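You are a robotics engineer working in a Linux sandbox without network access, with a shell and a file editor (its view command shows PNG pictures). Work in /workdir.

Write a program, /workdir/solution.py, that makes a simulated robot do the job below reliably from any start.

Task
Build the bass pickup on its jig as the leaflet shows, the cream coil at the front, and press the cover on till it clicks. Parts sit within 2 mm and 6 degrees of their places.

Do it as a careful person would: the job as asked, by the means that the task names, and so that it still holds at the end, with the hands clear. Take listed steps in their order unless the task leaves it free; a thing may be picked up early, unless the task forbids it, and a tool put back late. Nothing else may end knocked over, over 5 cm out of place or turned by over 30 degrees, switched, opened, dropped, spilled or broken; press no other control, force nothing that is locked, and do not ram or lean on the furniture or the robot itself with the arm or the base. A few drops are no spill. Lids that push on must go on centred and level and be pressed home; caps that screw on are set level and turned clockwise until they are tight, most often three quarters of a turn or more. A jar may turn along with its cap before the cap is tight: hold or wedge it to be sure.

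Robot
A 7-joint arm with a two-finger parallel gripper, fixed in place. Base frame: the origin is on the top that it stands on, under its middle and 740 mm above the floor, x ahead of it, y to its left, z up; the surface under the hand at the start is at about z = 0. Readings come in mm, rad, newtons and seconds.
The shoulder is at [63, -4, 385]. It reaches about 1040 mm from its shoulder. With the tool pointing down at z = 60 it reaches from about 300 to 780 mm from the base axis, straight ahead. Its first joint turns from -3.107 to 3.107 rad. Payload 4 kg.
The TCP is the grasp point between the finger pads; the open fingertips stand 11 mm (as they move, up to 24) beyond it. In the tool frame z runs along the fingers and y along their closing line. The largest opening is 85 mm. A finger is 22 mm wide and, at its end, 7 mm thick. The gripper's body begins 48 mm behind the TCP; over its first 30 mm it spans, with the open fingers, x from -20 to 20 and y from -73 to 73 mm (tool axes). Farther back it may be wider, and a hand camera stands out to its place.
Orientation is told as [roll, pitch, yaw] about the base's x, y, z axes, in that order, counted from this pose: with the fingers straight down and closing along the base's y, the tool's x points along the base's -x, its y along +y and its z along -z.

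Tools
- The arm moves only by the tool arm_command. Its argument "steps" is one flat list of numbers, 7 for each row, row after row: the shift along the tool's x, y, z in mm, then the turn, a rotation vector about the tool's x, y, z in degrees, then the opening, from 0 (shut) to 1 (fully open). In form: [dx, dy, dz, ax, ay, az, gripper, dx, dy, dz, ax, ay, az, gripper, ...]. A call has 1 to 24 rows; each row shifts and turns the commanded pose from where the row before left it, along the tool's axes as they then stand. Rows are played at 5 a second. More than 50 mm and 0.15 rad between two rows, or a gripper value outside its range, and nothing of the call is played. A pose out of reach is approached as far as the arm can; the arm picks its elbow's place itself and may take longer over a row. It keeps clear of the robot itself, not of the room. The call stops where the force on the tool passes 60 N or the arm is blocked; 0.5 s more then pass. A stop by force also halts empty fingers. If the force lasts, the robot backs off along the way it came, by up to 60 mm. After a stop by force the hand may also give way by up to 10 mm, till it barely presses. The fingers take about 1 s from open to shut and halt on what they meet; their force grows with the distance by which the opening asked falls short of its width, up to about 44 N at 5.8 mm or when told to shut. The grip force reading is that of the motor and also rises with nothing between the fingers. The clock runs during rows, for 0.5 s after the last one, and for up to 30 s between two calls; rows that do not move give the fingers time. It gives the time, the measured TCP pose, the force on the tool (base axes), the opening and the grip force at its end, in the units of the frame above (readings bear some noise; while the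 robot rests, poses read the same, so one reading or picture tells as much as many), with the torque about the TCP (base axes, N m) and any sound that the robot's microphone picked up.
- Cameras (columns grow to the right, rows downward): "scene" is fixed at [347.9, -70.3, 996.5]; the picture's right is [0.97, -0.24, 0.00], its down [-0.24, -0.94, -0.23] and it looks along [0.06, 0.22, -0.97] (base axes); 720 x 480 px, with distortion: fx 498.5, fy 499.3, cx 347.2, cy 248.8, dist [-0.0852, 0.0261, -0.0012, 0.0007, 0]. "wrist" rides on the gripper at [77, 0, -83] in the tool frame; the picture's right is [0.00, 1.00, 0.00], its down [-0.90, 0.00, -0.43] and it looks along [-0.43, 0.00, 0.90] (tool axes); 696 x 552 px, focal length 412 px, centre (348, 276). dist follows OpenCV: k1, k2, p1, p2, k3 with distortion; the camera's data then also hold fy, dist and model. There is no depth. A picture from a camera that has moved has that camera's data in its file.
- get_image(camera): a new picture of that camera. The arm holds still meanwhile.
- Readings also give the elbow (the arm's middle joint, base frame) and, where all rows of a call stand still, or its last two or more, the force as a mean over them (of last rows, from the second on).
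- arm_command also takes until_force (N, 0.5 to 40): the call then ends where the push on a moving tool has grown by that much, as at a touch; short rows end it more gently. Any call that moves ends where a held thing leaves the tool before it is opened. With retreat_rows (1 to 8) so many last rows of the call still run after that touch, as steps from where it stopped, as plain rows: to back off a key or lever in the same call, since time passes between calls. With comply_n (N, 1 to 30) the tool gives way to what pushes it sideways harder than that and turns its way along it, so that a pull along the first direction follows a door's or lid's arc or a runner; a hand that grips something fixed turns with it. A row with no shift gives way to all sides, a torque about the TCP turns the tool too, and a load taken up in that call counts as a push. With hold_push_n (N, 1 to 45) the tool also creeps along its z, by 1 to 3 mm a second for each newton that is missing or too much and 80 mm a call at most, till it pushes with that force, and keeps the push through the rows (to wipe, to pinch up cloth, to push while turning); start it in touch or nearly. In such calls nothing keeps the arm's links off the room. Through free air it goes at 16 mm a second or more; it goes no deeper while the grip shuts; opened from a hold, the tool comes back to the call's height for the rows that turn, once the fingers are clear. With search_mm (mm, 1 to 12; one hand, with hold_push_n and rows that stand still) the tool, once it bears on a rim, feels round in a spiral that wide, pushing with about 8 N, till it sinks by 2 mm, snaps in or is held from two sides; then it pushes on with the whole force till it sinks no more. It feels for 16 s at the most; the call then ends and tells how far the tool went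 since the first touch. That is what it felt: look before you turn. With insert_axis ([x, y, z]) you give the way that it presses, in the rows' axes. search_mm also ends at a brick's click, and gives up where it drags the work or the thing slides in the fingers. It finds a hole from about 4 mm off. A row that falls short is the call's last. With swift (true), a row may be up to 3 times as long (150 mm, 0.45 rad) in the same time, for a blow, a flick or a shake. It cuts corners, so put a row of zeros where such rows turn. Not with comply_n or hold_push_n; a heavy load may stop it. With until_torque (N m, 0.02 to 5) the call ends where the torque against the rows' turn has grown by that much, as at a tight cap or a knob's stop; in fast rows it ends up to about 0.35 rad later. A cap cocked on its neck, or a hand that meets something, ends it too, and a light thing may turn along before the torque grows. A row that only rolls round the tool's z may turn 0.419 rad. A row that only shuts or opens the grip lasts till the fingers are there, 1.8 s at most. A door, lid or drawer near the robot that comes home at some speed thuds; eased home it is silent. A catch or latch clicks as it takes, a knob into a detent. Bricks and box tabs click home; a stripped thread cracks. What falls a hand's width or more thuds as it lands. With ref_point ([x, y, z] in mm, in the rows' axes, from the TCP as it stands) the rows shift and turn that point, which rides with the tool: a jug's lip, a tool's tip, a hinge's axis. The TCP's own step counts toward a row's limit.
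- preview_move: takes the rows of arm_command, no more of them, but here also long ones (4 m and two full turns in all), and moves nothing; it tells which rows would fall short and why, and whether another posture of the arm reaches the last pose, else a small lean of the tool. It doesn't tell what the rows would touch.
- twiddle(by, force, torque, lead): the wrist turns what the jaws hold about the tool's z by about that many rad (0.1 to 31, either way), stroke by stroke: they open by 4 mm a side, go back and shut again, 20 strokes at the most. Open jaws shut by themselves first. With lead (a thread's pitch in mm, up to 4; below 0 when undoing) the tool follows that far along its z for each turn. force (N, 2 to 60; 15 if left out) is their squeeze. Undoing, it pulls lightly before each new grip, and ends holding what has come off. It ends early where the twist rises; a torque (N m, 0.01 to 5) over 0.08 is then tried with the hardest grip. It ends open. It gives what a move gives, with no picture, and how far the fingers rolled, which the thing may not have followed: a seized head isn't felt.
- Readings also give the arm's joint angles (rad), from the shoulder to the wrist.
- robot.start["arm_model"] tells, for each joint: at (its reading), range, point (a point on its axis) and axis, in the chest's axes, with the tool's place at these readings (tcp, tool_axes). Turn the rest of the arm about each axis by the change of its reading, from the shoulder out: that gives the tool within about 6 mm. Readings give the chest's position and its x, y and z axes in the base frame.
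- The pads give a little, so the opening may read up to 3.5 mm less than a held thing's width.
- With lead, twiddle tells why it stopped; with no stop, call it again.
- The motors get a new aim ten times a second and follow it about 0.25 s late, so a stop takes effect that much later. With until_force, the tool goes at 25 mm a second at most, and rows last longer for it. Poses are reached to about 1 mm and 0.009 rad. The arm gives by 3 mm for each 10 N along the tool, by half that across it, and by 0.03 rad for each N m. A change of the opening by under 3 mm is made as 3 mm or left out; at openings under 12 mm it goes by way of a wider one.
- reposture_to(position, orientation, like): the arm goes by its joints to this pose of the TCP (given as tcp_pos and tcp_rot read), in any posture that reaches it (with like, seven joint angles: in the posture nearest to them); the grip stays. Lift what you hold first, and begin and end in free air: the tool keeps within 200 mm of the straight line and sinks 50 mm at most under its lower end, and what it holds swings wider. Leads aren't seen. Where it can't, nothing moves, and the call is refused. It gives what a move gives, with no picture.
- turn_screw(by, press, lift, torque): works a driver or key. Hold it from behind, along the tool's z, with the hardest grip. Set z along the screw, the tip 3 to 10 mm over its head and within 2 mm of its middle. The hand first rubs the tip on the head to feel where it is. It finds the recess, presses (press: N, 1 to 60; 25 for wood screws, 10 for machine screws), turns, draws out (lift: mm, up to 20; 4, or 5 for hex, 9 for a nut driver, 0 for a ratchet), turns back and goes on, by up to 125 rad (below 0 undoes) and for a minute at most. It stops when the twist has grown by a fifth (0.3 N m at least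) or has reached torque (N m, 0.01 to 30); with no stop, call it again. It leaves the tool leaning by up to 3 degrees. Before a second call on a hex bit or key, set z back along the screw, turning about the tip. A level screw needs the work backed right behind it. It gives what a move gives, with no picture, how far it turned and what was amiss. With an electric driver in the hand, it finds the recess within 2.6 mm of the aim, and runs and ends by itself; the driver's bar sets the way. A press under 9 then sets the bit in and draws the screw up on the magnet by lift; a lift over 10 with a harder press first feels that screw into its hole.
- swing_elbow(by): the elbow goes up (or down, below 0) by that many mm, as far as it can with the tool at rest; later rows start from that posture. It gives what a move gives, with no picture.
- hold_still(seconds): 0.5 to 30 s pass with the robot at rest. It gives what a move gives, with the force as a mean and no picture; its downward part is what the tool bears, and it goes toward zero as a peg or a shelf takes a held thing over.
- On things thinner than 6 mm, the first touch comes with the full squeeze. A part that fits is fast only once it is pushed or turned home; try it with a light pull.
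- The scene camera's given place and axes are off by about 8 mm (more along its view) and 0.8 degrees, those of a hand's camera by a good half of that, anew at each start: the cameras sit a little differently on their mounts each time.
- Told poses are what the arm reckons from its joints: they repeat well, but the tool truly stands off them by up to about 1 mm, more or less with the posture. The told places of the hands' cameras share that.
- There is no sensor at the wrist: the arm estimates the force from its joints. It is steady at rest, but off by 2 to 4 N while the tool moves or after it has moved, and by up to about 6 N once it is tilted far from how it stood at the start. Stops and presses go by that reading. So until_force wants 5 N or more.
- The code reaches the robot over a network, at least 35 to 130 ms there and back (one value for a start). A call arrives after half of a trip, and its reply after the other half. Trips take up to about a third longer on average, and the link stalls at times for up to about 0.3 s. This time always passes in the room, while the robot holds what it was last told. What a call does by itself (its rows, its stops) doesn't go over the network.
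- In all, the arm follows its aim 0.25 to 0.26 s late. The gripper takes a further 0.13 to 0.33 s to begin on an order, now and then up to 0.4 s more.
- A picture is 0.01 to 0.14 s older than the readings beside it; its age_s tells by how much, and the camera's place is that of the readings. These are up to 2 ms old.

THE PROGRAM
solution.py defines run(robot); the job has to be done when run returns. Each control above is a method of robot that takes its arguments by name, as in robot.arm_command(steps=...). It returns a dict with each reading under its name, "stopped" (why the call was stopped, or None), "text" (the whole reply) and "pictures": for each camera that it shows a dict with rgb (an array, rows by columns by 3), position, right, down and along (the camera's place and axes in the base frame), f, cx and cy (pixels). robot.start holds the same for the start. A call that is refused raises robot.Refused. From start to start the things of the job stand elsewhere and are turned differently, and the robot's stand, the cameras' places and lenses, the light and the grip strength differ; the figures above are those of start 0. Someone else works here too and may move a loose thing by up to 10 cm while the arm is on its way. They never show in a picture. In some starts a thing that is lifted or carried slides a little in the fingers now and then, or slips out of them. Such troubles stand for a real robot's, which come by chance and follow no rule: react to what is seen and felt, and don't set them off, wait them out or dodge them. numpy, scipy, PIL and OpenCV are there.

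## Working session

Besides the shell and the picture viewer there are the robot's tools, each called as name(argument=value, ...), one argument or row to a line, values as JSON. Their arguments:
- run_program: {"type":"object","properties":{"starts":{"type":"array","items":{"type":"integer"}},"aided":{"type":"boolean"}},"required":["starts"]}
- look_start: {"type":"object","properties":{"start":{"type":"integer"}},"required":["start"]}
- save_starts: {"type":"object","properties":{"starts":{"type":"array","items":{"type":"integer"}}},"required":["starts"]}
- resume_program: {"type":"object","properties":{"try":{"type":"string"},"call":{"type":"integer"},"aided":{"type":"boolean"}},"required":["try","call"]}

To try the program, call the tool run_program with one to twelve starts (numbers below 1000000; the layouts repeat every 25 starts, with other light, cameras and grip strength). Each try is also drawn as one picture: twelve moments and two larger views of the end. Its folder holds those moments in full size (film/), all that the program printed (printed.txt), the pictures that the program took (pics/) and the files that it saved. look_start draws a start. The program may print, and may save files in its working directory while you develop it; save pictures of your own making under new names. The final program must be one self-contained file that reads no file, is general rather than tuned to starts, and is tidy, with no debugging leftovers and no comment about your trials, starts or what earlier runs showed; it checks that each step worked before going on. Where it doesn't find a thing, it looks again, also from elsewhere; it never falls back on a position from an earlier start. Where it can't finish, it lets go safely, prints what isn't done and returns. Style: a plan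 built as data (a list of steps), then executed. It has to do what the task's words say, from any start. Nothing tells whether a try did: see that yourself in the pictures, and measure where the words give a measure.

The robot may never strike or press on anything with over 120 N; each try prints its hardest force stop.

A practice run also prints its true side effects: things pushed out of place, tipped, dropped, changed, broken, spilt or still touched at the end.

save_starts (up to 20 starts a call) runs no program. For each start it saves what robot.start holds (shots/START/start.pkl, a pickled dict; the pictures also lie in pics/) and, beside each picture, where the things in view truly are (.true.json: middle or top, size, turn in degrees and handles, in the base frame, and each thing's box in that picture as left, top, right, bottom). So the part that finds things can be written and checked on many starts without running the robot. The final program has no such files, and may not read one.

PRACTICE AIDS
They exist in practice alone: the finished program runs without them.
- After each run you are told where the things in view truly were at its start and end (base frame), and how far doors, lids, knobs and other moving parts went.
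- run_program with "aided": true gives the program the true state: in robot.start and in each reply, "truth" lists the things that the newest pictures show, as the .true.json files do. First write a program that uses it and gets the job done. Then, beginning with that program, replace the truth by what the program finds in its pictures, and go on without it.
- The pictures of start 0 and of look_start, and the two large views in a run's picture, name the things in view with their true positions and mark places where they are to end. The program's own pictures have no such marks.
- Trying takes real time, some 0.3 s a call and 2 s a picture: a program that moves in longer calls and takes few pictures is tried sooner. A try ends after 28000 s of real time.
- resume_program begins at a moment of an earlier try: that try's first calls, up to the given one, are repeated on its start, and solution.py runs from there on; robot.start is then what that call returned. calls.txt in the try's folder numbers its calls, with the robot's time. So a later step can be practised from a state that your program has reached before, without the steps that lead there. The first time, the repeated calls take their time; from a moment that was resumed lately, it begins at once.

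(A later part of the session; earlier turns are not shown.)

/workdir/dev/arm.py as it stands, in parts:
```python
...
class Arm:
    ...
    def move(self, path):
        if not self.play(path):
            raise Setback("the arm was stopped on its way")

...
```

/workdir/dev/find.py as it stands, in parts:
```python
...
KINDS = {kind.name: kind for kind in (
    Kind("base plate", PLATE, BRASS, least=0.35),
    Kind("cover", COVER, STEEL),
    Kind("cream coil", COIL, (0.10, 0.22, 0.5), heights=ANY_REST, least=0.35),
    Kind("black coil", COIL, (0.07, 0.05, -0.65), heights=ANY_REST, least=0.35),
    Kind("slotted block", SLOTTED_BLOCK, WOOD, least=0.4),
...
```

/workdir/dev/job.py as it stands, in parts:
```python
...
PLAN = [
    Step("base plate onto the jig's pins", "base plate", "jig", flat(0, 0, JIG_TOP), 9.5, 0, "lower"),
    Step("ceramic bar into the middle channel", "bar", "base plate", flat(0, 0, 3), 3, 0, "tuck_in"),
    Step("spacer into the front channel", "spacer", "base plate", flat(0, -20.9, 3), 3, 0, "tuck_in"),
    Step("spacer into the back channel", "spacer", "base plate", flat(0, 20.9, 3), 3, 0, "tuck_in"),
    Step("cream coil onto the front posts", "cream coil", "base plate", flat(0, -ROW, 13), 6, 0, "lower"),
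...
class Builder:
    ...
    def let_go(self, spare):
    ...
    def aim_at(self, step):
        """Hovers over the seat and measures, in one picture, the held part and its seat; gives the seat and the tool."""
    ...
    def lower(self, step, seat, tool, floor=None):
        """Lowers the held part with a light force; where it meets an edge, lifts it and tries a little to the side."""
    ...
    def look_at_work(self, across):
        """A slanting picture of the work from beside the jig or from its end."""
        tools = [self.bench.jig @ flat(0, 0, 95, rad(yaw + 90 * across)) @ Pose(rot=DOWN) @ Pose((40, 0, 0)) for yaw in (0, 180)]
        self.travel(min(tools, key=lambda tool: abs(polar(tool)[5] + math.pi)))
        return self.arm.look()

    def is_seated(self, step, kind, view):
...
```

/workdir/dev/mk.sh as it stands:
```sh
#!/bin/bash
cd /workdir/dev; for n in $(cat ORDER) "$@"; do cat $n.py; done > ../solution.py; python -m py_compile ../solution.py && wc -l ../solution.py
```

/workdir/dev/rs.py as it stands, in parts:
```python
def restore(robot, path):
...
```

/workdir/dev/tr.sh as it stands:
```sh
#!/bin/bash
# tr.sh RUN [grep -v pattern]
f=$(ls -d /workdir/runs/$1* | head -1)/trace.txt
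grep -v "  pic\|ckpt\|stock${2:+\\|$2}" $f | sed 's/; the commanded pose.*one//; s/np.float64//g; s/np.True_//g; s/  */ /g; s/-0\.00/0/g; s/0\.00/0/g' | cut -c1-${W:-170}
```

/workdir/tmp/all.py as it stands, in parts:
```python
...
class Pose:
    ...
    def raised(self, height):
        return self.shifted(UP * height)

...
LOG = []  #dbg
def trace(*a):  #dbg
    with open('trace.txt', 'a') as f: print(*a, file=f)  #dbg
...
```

```bash
cd /workdir; for r in 017_start7 017_start0 017_start2; do dev/tr.sh $r | awk '/^take cover/{f=1} f' ; done; dev/tr.sh 017_start2 'base\|shut' | grep -A14 'SETBACK the lying' ; for r in 7 0 2; do grep -c peck runs/017_start$r/trace.txt; done; cat runs/017_start7/printed.txt
```

```text
take cover tool (512.44 309.48 26.89 | -0.01 -0.04 -169.76) held (0 0 26.89 | 180 0 0) 54.6 67 True
 shut (0.08 -0.27 0.11 | 0.12 -0.32 0.05) 54.2 38.1
 held (-1.39 0.02 -0.29 | -0.06 0.23 -0.03) 0.86
 base [ 0.15 -0.22 -0.09] (0.26 0.05 -0.09 | 0 0.02 0.08) 0.56
 peck (0, 0) [-0.69 -0.08 1.61] [-2.5 1. 2.4]
 push [-0.69 -0.08 1.41] [-4.2 0.2 6.7]
 push [-0.69 -0.08 1.41] [-4.7 -0.3 9.7]
 push [-0.69 -0.08 1.31] [-5.3 -0.8 14.5]
 push [-0.69 0.02 1.21] [-5.6 -1.4 19.4]
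 push [-0.99 -0.38 0.11] [-6.6 -2.1 22.3]
 push [-0.99 -0.38 0.11] [-6.6 -2.1 27. ]
 push [-0.69 -0.18 -1.89] [-6.3 -3. 27.5]
 base [ 0.03 -0.26 -0.32] (0.17 -0.12 -0.32 | -0.01 0.01 0.06) 0.75
 seated (0.32 0.26 0.55 | -0.08 0.11 -0.09) 0.89 [0.36 0.33 0.6 ]
DONE cover on till it clicks 518.2 call 279
take cover tool (606.93 254.86 26.76 | 0.01 -0.04 170.76) held (0 0 26.89 | 180 0 180) 54.6 67 True
 shut (-0.03 0.25 0.64 | -0.30 -0.15 -0.07) 54.4 42.7
 held (2.28 0.08 -0.32 | 0.10 0.02 0.04) 0.76
 base [0.17 0.14 0.02] (0.22 0.35 0 | 0 0.01 0.19) 0.52
 peck (0, 0) [-0.61 -0.23 2.22] [-2.6 0.5 1. ]
 push [-0.71 -0.23 1.42] [-3.4 -0.4 3.7]
 push [-0.71 -0.23 1.32] [-4.2 -1.1 8.3]
 push [-0.71 -0.13 1.22] [-4.9 -1.6 13.4]
 push [-0.71 -0.13 1.12] [-5.1 -2.4 18.2]
 push [-1.11 -0.23 0.02] [-5.6 -2.4 22. ]
 push [-1.11 -0.23 0.02] [-6.9 -2.2 26.2]
 push [-1.01 -0.23 -0.18] [-7.3 -3. 30.9]
 base [-0.24 -0.21 -0.05] (-0.11 -0.26 -0.03 | -0.01 0.01 0.15) 0.61
 seated (0.29 0.23 0.59 | -0.10 0.09 -0.02) 0.78 [0.3 0.25 0.62]
DONE cover on till it clicks 461.5 call 252
take cover tool (222.16 -746.19 27.84 | 0 8.00 109.62) held (-3.15 0 28.06 | 180 -8.00 0) 54.6 67 True
 shut (-0.04 -0.06 0.36 | -0.28 0.03 -0.01) 54.5 31.4
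 held (-1.17 0.01 -0.19 | -0.07 0 0.04) 0.82
 base [-0.03 -0.32 0.19] (0.35 0.29 0.23 | 0 0.02 -0.04) 0.65
 peck (0, 0) [-0.02 0.74 1.08] [-3.1 2.8 0.9]
 push [0.08 0.74 1.08] [-3.8 3.7 3. ]
 push [0.08 0.74 0.98] [-4.4 5.1 6.8]
 push [0.08 0.74 0.88] [-4.9 6.5 10.5]
 push [0.18 0.74 0.88] [-5.4 7.9 14.3]
 push [0.18 0.74 0.78] [-5.9 9.2 17.9]
 push [0.08 0.54 0.18] [-6.2 10.3 20.8]
 push [-0.22 0.94 -0.62] [-6.4 11.2 23.9]
 base [-0.23 -0.11 0.1 ] (0.39 -0.23 0.12 | 0.01 0 0.06) 0.59
 seated (0.06 0.02 0.16 | 0.04 -0.03 -0.08) 0.76 [0.09 0.08 0.21]
DONE cover on till it clicks 579.3 call 305
SETBACK the lying pole piece is not where it was
again pole piece [((0.79), '(-3.85 -293.03 -0.20 | 0.01 0 0)', ), ((0.43), '(-6.09 -303.92 0.34 | 0 0 0)', )]
take pole piece tool (-3.85 -293.03 37.29 | 0 -0.01 80) held (0 0 37.49 | 180 0 0) 9.5 22 True
 held (-0.62 -0.02 0.35 | 0.02 0.54 0) 0.72
 peck (0, 0) [-0.5 0.4 10.36] [-2.6 0.2 -0.1]
 seated (-0.01 0.05 0.60 | -0.02 0.18 0) 0.56 [0.01 0.05 0.61]
DONE pole piece into hole 3 of the black coil 459.2 call 238
again lying pole piece [((0.44), '(160.86 -291.07 1.76 | 0 0 82.16)', )]
take lying pole piece tool (158.95 -304.97 28.32 | 0 -35.00 82.16) held (-8.40 0 32.50 | 180 -55.00 0) 9.5 16 False
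 held (0.85 0.09 0.43 | -0.03 0.39 0) 0.60
aside (210.15 -400.69 -0.18 | 0 0 -39.46)
 down [ 0.37 -0.09 2.49] [-5.1 0.6 1.9]
again pole piece [((0.75), '(210.47 -402.68 0.04 | 0 0 0)', )]
take pole piece tool (210.47 -402.68 37.53 | 0 0 110) held (0 0 37.49 | 180 0 180) 9.5 22 True
 held (0.25 0 0.24 | -0.01 -0.17 0) 0.75
25
16
18
The pickup is built.
```

View /workdir/runs/017_start0/film.png

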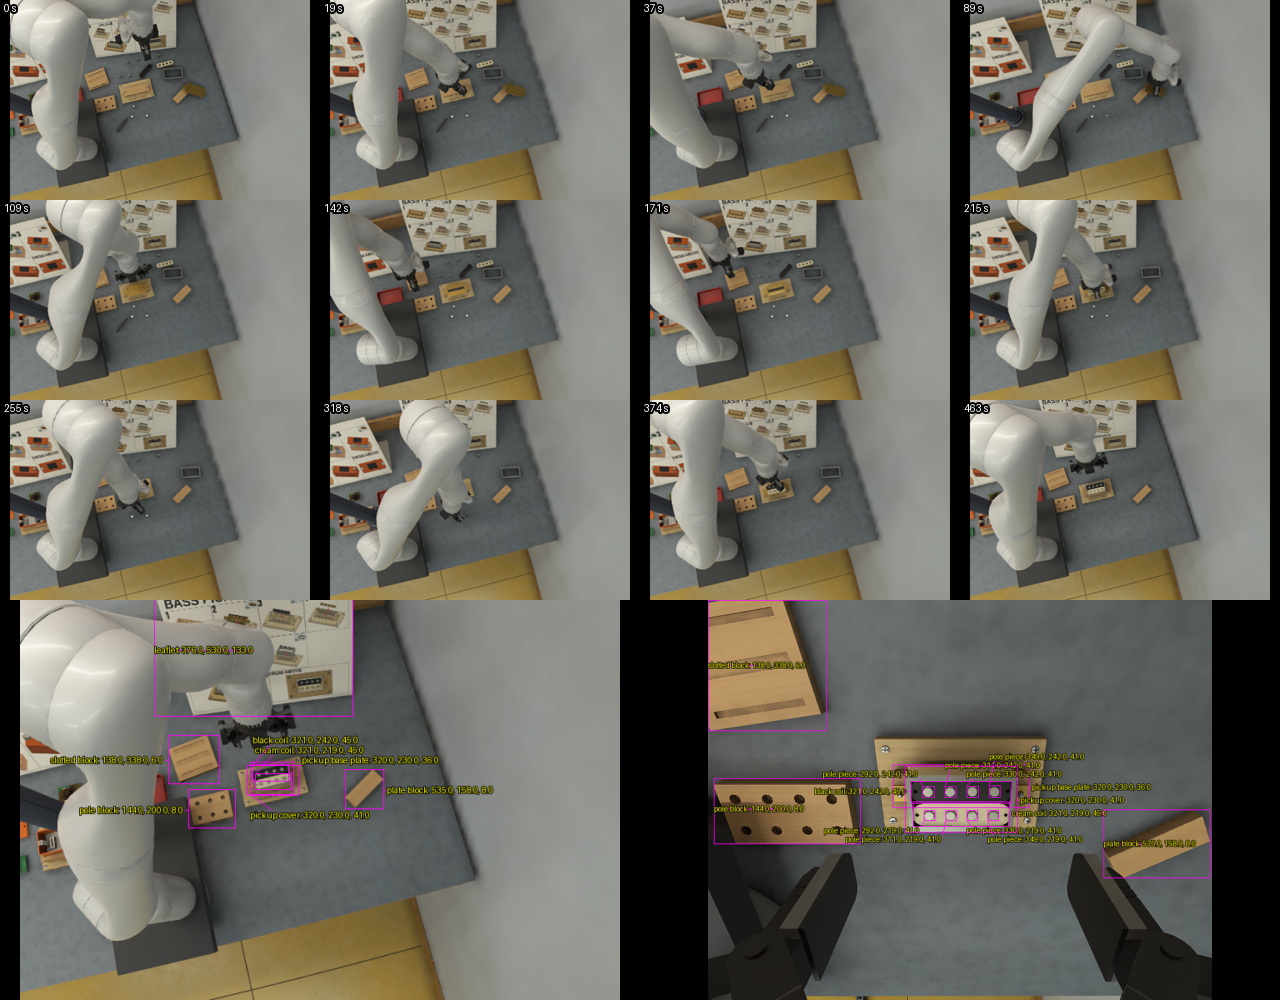

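```bash
cd /workdir; grep ckpt runs/017_start0/trace.txt | tail -1; cat > dev/x1.py <<'E'


def run(robot):
    import glob
    b, k, tool = restore(robot, max(glob.glob('/workdir/runs/017_start0/state_*.pkl'), key=lambda p: int(p.split('_')[-1][:-4])))
    step, arm = PLAN[k], b.arm
    seat, tool = b.aim_at(step)
    keys = set(arm.reply)
    b.lower(step, seat, tool, 1.5)
    for k in range(10):
        arm.move([arm.aim.raised(-2)] * 2)
        trace('  push', arm.pose.pos - tool.pos, arm.force, {k: v for k, v in arm.reply.items() if k not in keys})
    trace(arm.reply['text'])
    b.let_go(4.5)
    b.is_seated(step, KINDS['cover'], b.look_at_work(True))
    pickle.dump(LOG, open('log.pkl', 'wb'))
E
dev/mk.sh rs x1; grep -v 'arm_command$\|get_image$' runs/017_start0/calls.txt | head -5
```

```text
  ckpt 240
1436 ../solution.py
```

resume_program(
  try="017_start0",
  call=240,
)

```text
start 0: the program ran to its end; ended at 467 s after 17 calls; force stops 0; side effects: none; picture: runs/018_start0/film.png
truly, at the start (base frame, mm): pickup base plate middle [604.0, 163.0, 22.0], turned 151.0 degrees; ceramic bar middle [214.0, 81.0, 5.0], turned -139.0 degrees; maple spacer middle [143.0, 305.0, 14.0], turned 8.0 degrees; cream coil middle [494.0, 333.0, 6.0], turned 1.0 degrees; maple spacer middle [133.0, 372.0, 14.0], turned 8.0 degrees; black coil middle [389.0, 322.0, 6.0], turned 36.0 degrees; pole piece middle [257.0, 321.0, 12.0], turned 22.0 degrees; pole piece middle [291.0, 153.0, 12.0], turned 144.0 degrees; pole piece middle [364.0, 389.0, 12.0], turned 21.0 degrees; pole piece middle [342.0, 94.0, 12.0], turned -95.0 degrees; pole piece middle [273.0, 106.0, 12.0], turned -124.0 degrees; pole piece middle [310.0, 388.0, 12.0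], turned -11.0 degrees; pole piece middle [473.0, 385.0, 12.0], turned -45.0 degrees; pole piece middle [302.0, 313.0, 12.0], turned 65.0 degrees; pickup cover middle [517.0, 271.0, 12.0], turned -9.0 degrees; leaflet middle [376.0, 530.0, 133.0], turned -6.0 degrees
truly, at the end (base frame, mm): pickup base plate middle [320.0, 230.0, 36.0], turned -180.0 degrees; cream coil middle [321.0, 219.0, 45.0], turned 0.0 degrees; black coil middle [320.0, 242.0, 45.0], turned 0.0 degrees; pole piece middle [330.0, 219.0, 41.0], turned -11.0 degrees; pole piece middle [292.0, 219.0, 41.0], turned 146.0 degrees; pole piece middle [330.0, 242.0, 41.0], turned -18.0 degrees; pole piece middle [292.0, 242.0, 41.0], turned -57.0 degrees; pole piece middle [349.0, 219.0, 41.0], turned -117.0 degrees; pole piece middle [311.0, 242.0, 41.0], turned -47.0 degrees; pole piece middle [349.0, 242.0, 41.0], turned -55.0 degrees; pole piece middle [311.0, 219.0, 41.0], turned 37.0 degrees; pickup cover middle [320.0, 230.0, 41.0], turned 0.0 degrees; pole block middle [144.0, 200.0, 8.0], turned 0.0 degrees; slotted block middle [138.0, 338.0, 6.0], turned 8.0 degrees; plate block middle [535.0, 158.0, 8.0], turned 31.0 degrees; leaflet middle [376.0, 530.0, 133.0], turned -6.0 degrees
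```

```bash
cd /workdir; W=250 dev/tr.sh 018
```

```text
 held (0.05 0.04 -0.09 | 0.07 -0.11 -0.02) 0.75
 base [0.32 0.21 0.04] (0.28 0.45 0.05 | 0 0.01 0.16) 0.54
 peck (0, 0) [-0.87 -0.22 2.17] [-2.5 -1.1 0.7]
 push [-0.87 0.08 1.07] [-2.7 -1.8 4.1] {}
 push [-0.87 0.08 0.97] [-3.3 -2.3 8.4] {}
 push [-0.87 0.18 0.97] [-3.7 -2.9 13.5] {}
 push [-0.77 0.18 0.87] [-4.2 -3.6 18.2] {}
 push [-1.27 -0.32 -0.03] [-6.3 -4.5 20.6] {'heard': 'snap'}
 push [-1.27 -0.32 -0.03] [-7.3 -4. 25.5] {}
 push [-1.27 -0.32 -0.23] [-7.8 -4.3 30.1] {}
 push [-1.07 -0.22 -1.43] [-5.5 -5. 31.1] {}
 push [-0.67 0.08 -3.73] [-4.8 -5.3 31.5] {}
 push [-0.17 -0.02 -5.33] [-5.5 -4.9 31.8] {}
time: 459.4
tcp_pos: [323.6, 230.3, 51.5]
tcp_rot: [0.0, 05, -3.142]
force: [-5.5, -4.9, 31.8]
torque: [-0.23, 0.07, 0.12]
gripper_width: 54.4
grasp_force: 43.0
joint angles: [0.766, 0.819, 0.068, 2.194, -0.342, 0.134, -0.382]
elbow: [285.0, 208.9, 672.0]
joints allow a turn about the tool's z of: [3.665, -5.061]
chest position: [-0.0, -0.2, 384.7]
chest axes: [[1.0, 0.0, 003], [0.0, 1.0, 002], [003, 002, 1.0]]
 base [ 0.08 -0.12 0.03] (0.20 -0.13 0.06 | -0.01 0 0.10) 0.49
 seated (0.26 0.18 0.49 | -0.12 0.10 -0.10) 0.80 [0.3 0.26 0.53]
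```

```bash
cd /workdir
for r in 7 0 2; do dev/tr.sh 017_start$r | awk '/^ held/{h=$0} /^ base/{b=$0} /^ peck/{p=p "\n" $0;n++} /^ tucked/{print} /^DONE/{if(n>1)print $0 "\n" h "\n" b p; p="";n=0}' | cut -c1-100; done;  for r in 7 0 2; do grep seated runs/017_start$r/trace.txt | awk '{printf "%s/%s ",$4,$9}'; echo; done
```

```text
DONE base plate onto the jig's pins 106.7 call 54
 held (1.54 -0.02 -0.23 | -0.03 -0.02 -0.13) 0.70
 base [ 0.03 -0.12 -0.21] (0.04 -0.13 -0.22 | -0.02 -0.01 0.10) 0.89
 peck (0, 0) [-0.84 -0.28 5.95] [-3.2 1. -2.6]
 peck (0.7, 0) [-1.14 -0.28 0.05] [-3.8 1.1 2.2]
 tucked [-0.46 -0.28 -0.45] [-2.4 0.9 6.9]
 tucked [-0.16 -1.26 -0.58] [-0.5 -2.8 8.3]
 tucked [-0.24 0.1 -0.54] [-2.9 -0.5 7.3]
DONE pole piece into hole 1 of the cream coil 271.6 call 135
 held (-0.51 -0.01 -0.19 | 0 0.30 0) 0.70
 base [0.03 0.02 0.08] (0.62 0.48 0.11 | -0.01 0 -0.09) 0.92
 peck (0, 0) [ 0.32 -0.29 19.87] [-1.1 0. -0.2]
 peck (0.7, 0) [ 0.22 0.11 20.07] [-1.9 0.8 0. ]
 peck (-0.7, 0) [-0.48 0.21 10.17] [-0.8 1.8 0. ]
DONE pole piece into hole 2 of the cream coil 296.9 call 151
 held (-1.14 0.09 0.34 | -0.05 -0.14 0) 0.78
 base [-0.16 -0.17 0.01] (0.53 0.14 0 | -0.01 0.01 0.06) 0.91
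 peck (0, 0) [-0.29 -0.06 19.46] [-1.5 1.1 -0.7]
 peck (0.7, 0) [ 0.01 0.14 19.46] [-1.7 1.9 0.6]
 peck (-0.7, 0) [-0.59 -0.46 10.36] [-0.8 1.8 1.2]
DONE pole piece into hole 3 of the cream coil 323.1 call 167
 held (-0.89 0.02 0.42 | -0.01 -0.03 0) 0.81
 base [0.11 0.19 0.11] (0.64 0.90 0.07 | -0.01 0.01 -0.08) 0.90
 peck (0, 0) [-0.57 -0.24 19.4 ] [-0.2 1.7 1.3]
 peck (0.7, 0) [ 0.13 -0.04 20.1 ] [-0.7 1.6 -1.1]
 peck (-0.7, 0) [-0.87 -0.14 9.9 ] [ 0. 2.6 -0.9]
DONE pole piece into hole 1 of the black coil 370.1 call 195
 held (-1.30 0.05 0.13 | -0.01 -0.11 0) 0.74
 base [ 0.08 -0.01 -0.11] (0.89 0.09 -0.07 | 0 0.01 -0.04) 0.76
 peck (0, 0) [-0.79 0.07 18.64] [-0.5 1.6 0.9]
 peck (0.7, 0) [-0.69 0.57 18.94] [-2.6 0.4 0.5]
 peck (-0.7, 0) [-0.89 -0.63 10.54] [0. 0.8 2.2]
DONE pole piece into hole 2 of the black coil 417.5 call 221
 held (-1.35 0.05 0.15 | -0.01 0.33 0) 0.80
 base [-0.06 0.13 -0.09] (0.65 0.01 -0.10 | -0.01 -0.01 -0.04) 0.69
 peck (0, 0) [-0.5 0.38 19.36] [-1.6 2.6 1.3]
 peck (0.7, 0) [-0.1 0.68 19.56] [-2.5 2.2 0.3]
 peck (-0.7, 0) [-0.6 -0.72 10.16] [-0.1 1.8 1.3]
DONE pole piece into hole 3 of the black coil 443.7 call 237
 held (-1.00 0.05 0.22 | -0.02 0.35 0) 0.81
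 base [0.13 0.14 0.25] (0.74 0.27 0.22 | -0.01 -0.01 0.09) 0.59
 peck (0, 0) [-0.52 0.26 18.96] [-0.9 1.5 1.7]
 peck (0.7, 0) [-0.32 0.56 19.46] [0.3 1. 2. ]
 peck (-0.7, 0) [-0.62 -0.34 10.56] [-1.6 2. 2.2]
DONE base plate onto the jig's pins 109.3 call 56
 held (0.88 0.09 -1.37 | -0.19 -0.46 -0.52) 0.65
 base [-0.12 0.02 -0.19] (-0.12 0.01 -0.20 | -0.02 0.03 -0.01) 0.86
 peck (0, 0) [-0.65 -0.07 5.62] [-2.3 1.5 -1.6]
 peck (0.7, 0) [-0.65 0.03 6.72] [-1.8 0.1 -0.5]
 peck (-0.7, 0) [-0.75 -0.07 0.22] [-0.6 1.3 2. ]
 tucked [-1.01 0.97 -0.52] [-2.4 1.9 8.4]
 tucked [-0.12 -0.73 -0.54] [-0.8 -2.1 8.9]
 tucked [-0.36 1.03 -0.49] [-1.2 2.1 11.3]
DONE black coil onto the back posts 251.4 call 125
 held (-1.19 -0.02 -0.59 | -0.01 0.42 0.06) 0.73
 base [-0.17 -0.04 -0.05] (-0.04 -0.09 -0.03 | -0.01 0 0.01) 0.58
 peck (0, 0) [ 0.43 -0.02 5.44] [1. 0.5 4.6]
 peck (0.7, 0) [1.43 0.08 5.54] [0. 0.1 1.7]
 peck (-0.7, 0) [-0.57 0.08 4.04] [-0.7 0.9 1.3]
DONE base plate onto the jig's pins 123.8 call 65
 held (-0.71 -0.02 -0.81 | -0.01 -0.12 -0.05) 0.62
 base [-0.03 -0.03 0.06] (0.03 -0.03 0.06 | 0.01 -0.01 -0.01) 0.82
 peck (0, 0) [-0.14 -1.14 8.59] [-1.8 0.8 -0.6]
 peck (0.7, 0) [ 0.46 -0.94 8.69] [-2.6 0.6 0.9]
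 peck (-0.7, 0) [-0.04 0.36 7.99] [-2.2 0.9 0.2]
 peck (0, 0.6) [0.36 1.36 6.69] [-3.1 0.1 -0.5]
 peck (0, -0.6) [-0.64 1.46 6.39] [-1.8 1.4 -0.8]
 peck (1.4, 0) [ 0.06 -1.94 8.69] [-2.3 0.5 -0.4]
 peck (-1.4, 0) [-0.24 1.46 -0.41] [-3.3 0.6 0.7]
 tucked [ 0.38 0.54 -0.13] [-1.4 3.4 6.7]
 tucked [-1.13 0.43 -0.09] [-5.4 2.9 6.5]
 tucked [ 1.01 -0.23 0.57] [-2.4 4.8 9.1]
0.49/0.81 -0.59/0.91 -0.22/0.91 -0.13/0.83 0.05/0.93 0.46/0.93 -0.14/0.68 -0.24/0.66 -0.27/0.66 0.24/0.64 -0.41/0.70 -0.71/0.65 -0.68/0.65 -0.23/0.61 0.55/0.89 
0.39/0.71 -0.35/0.85 -0.21/0.86 -0.21/0.74 0.26/0.79 -0.07/0.74 -0.93/0.69 -0.01/0.64 -0.14/0.67 -0.05/0.65 0.11/0.57 0.84/0.55 0.54/0.54 0.85/0.55 0.59/0.78 
0.09/0.69 -0.64/0.85 -0.01/0.90 -0.04/0.88 0.19/0.78 -0.04/0.67 -0.77/0.64 -0.97/0.64 -0.50/0.64 -0.21/0.65 -0.18/0.52 0.36/0.56 0.60/0.56 0.02/0.54 0.16/0.76 
```

```bash
cd /workdir && dev/mk.sh && wc -l solution.py dev/*.py
```

```text
1404 ../solution.py
  1404 solution.py
   110 dev/arm.py
    40 dev/base.py
    76 dev/bench.py
    96 dev/core.py
   142 dev/core_old.py
    12 dev/e1.py
    28 dev/e2.py
    24 dev/e3.py
    27 dev/e4.py
    23 dev/e5.py
   143 dev/find.py
    84 dev/fit.py
   122 dev/grasp.py
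   417 dev/job.py
   100 dev/kin.py
    46 dev/lib.py
    59 dev/meas.py
    13 dev/mont.py
    16 dev/rs.py
    36 dev/s1.py
    50 dev/shapes.py
   139 dev/vis0.py
   156 dev/vis0_old.py
    67 dev/vis1.py
    16 dev/x1.py
  3446 total
```

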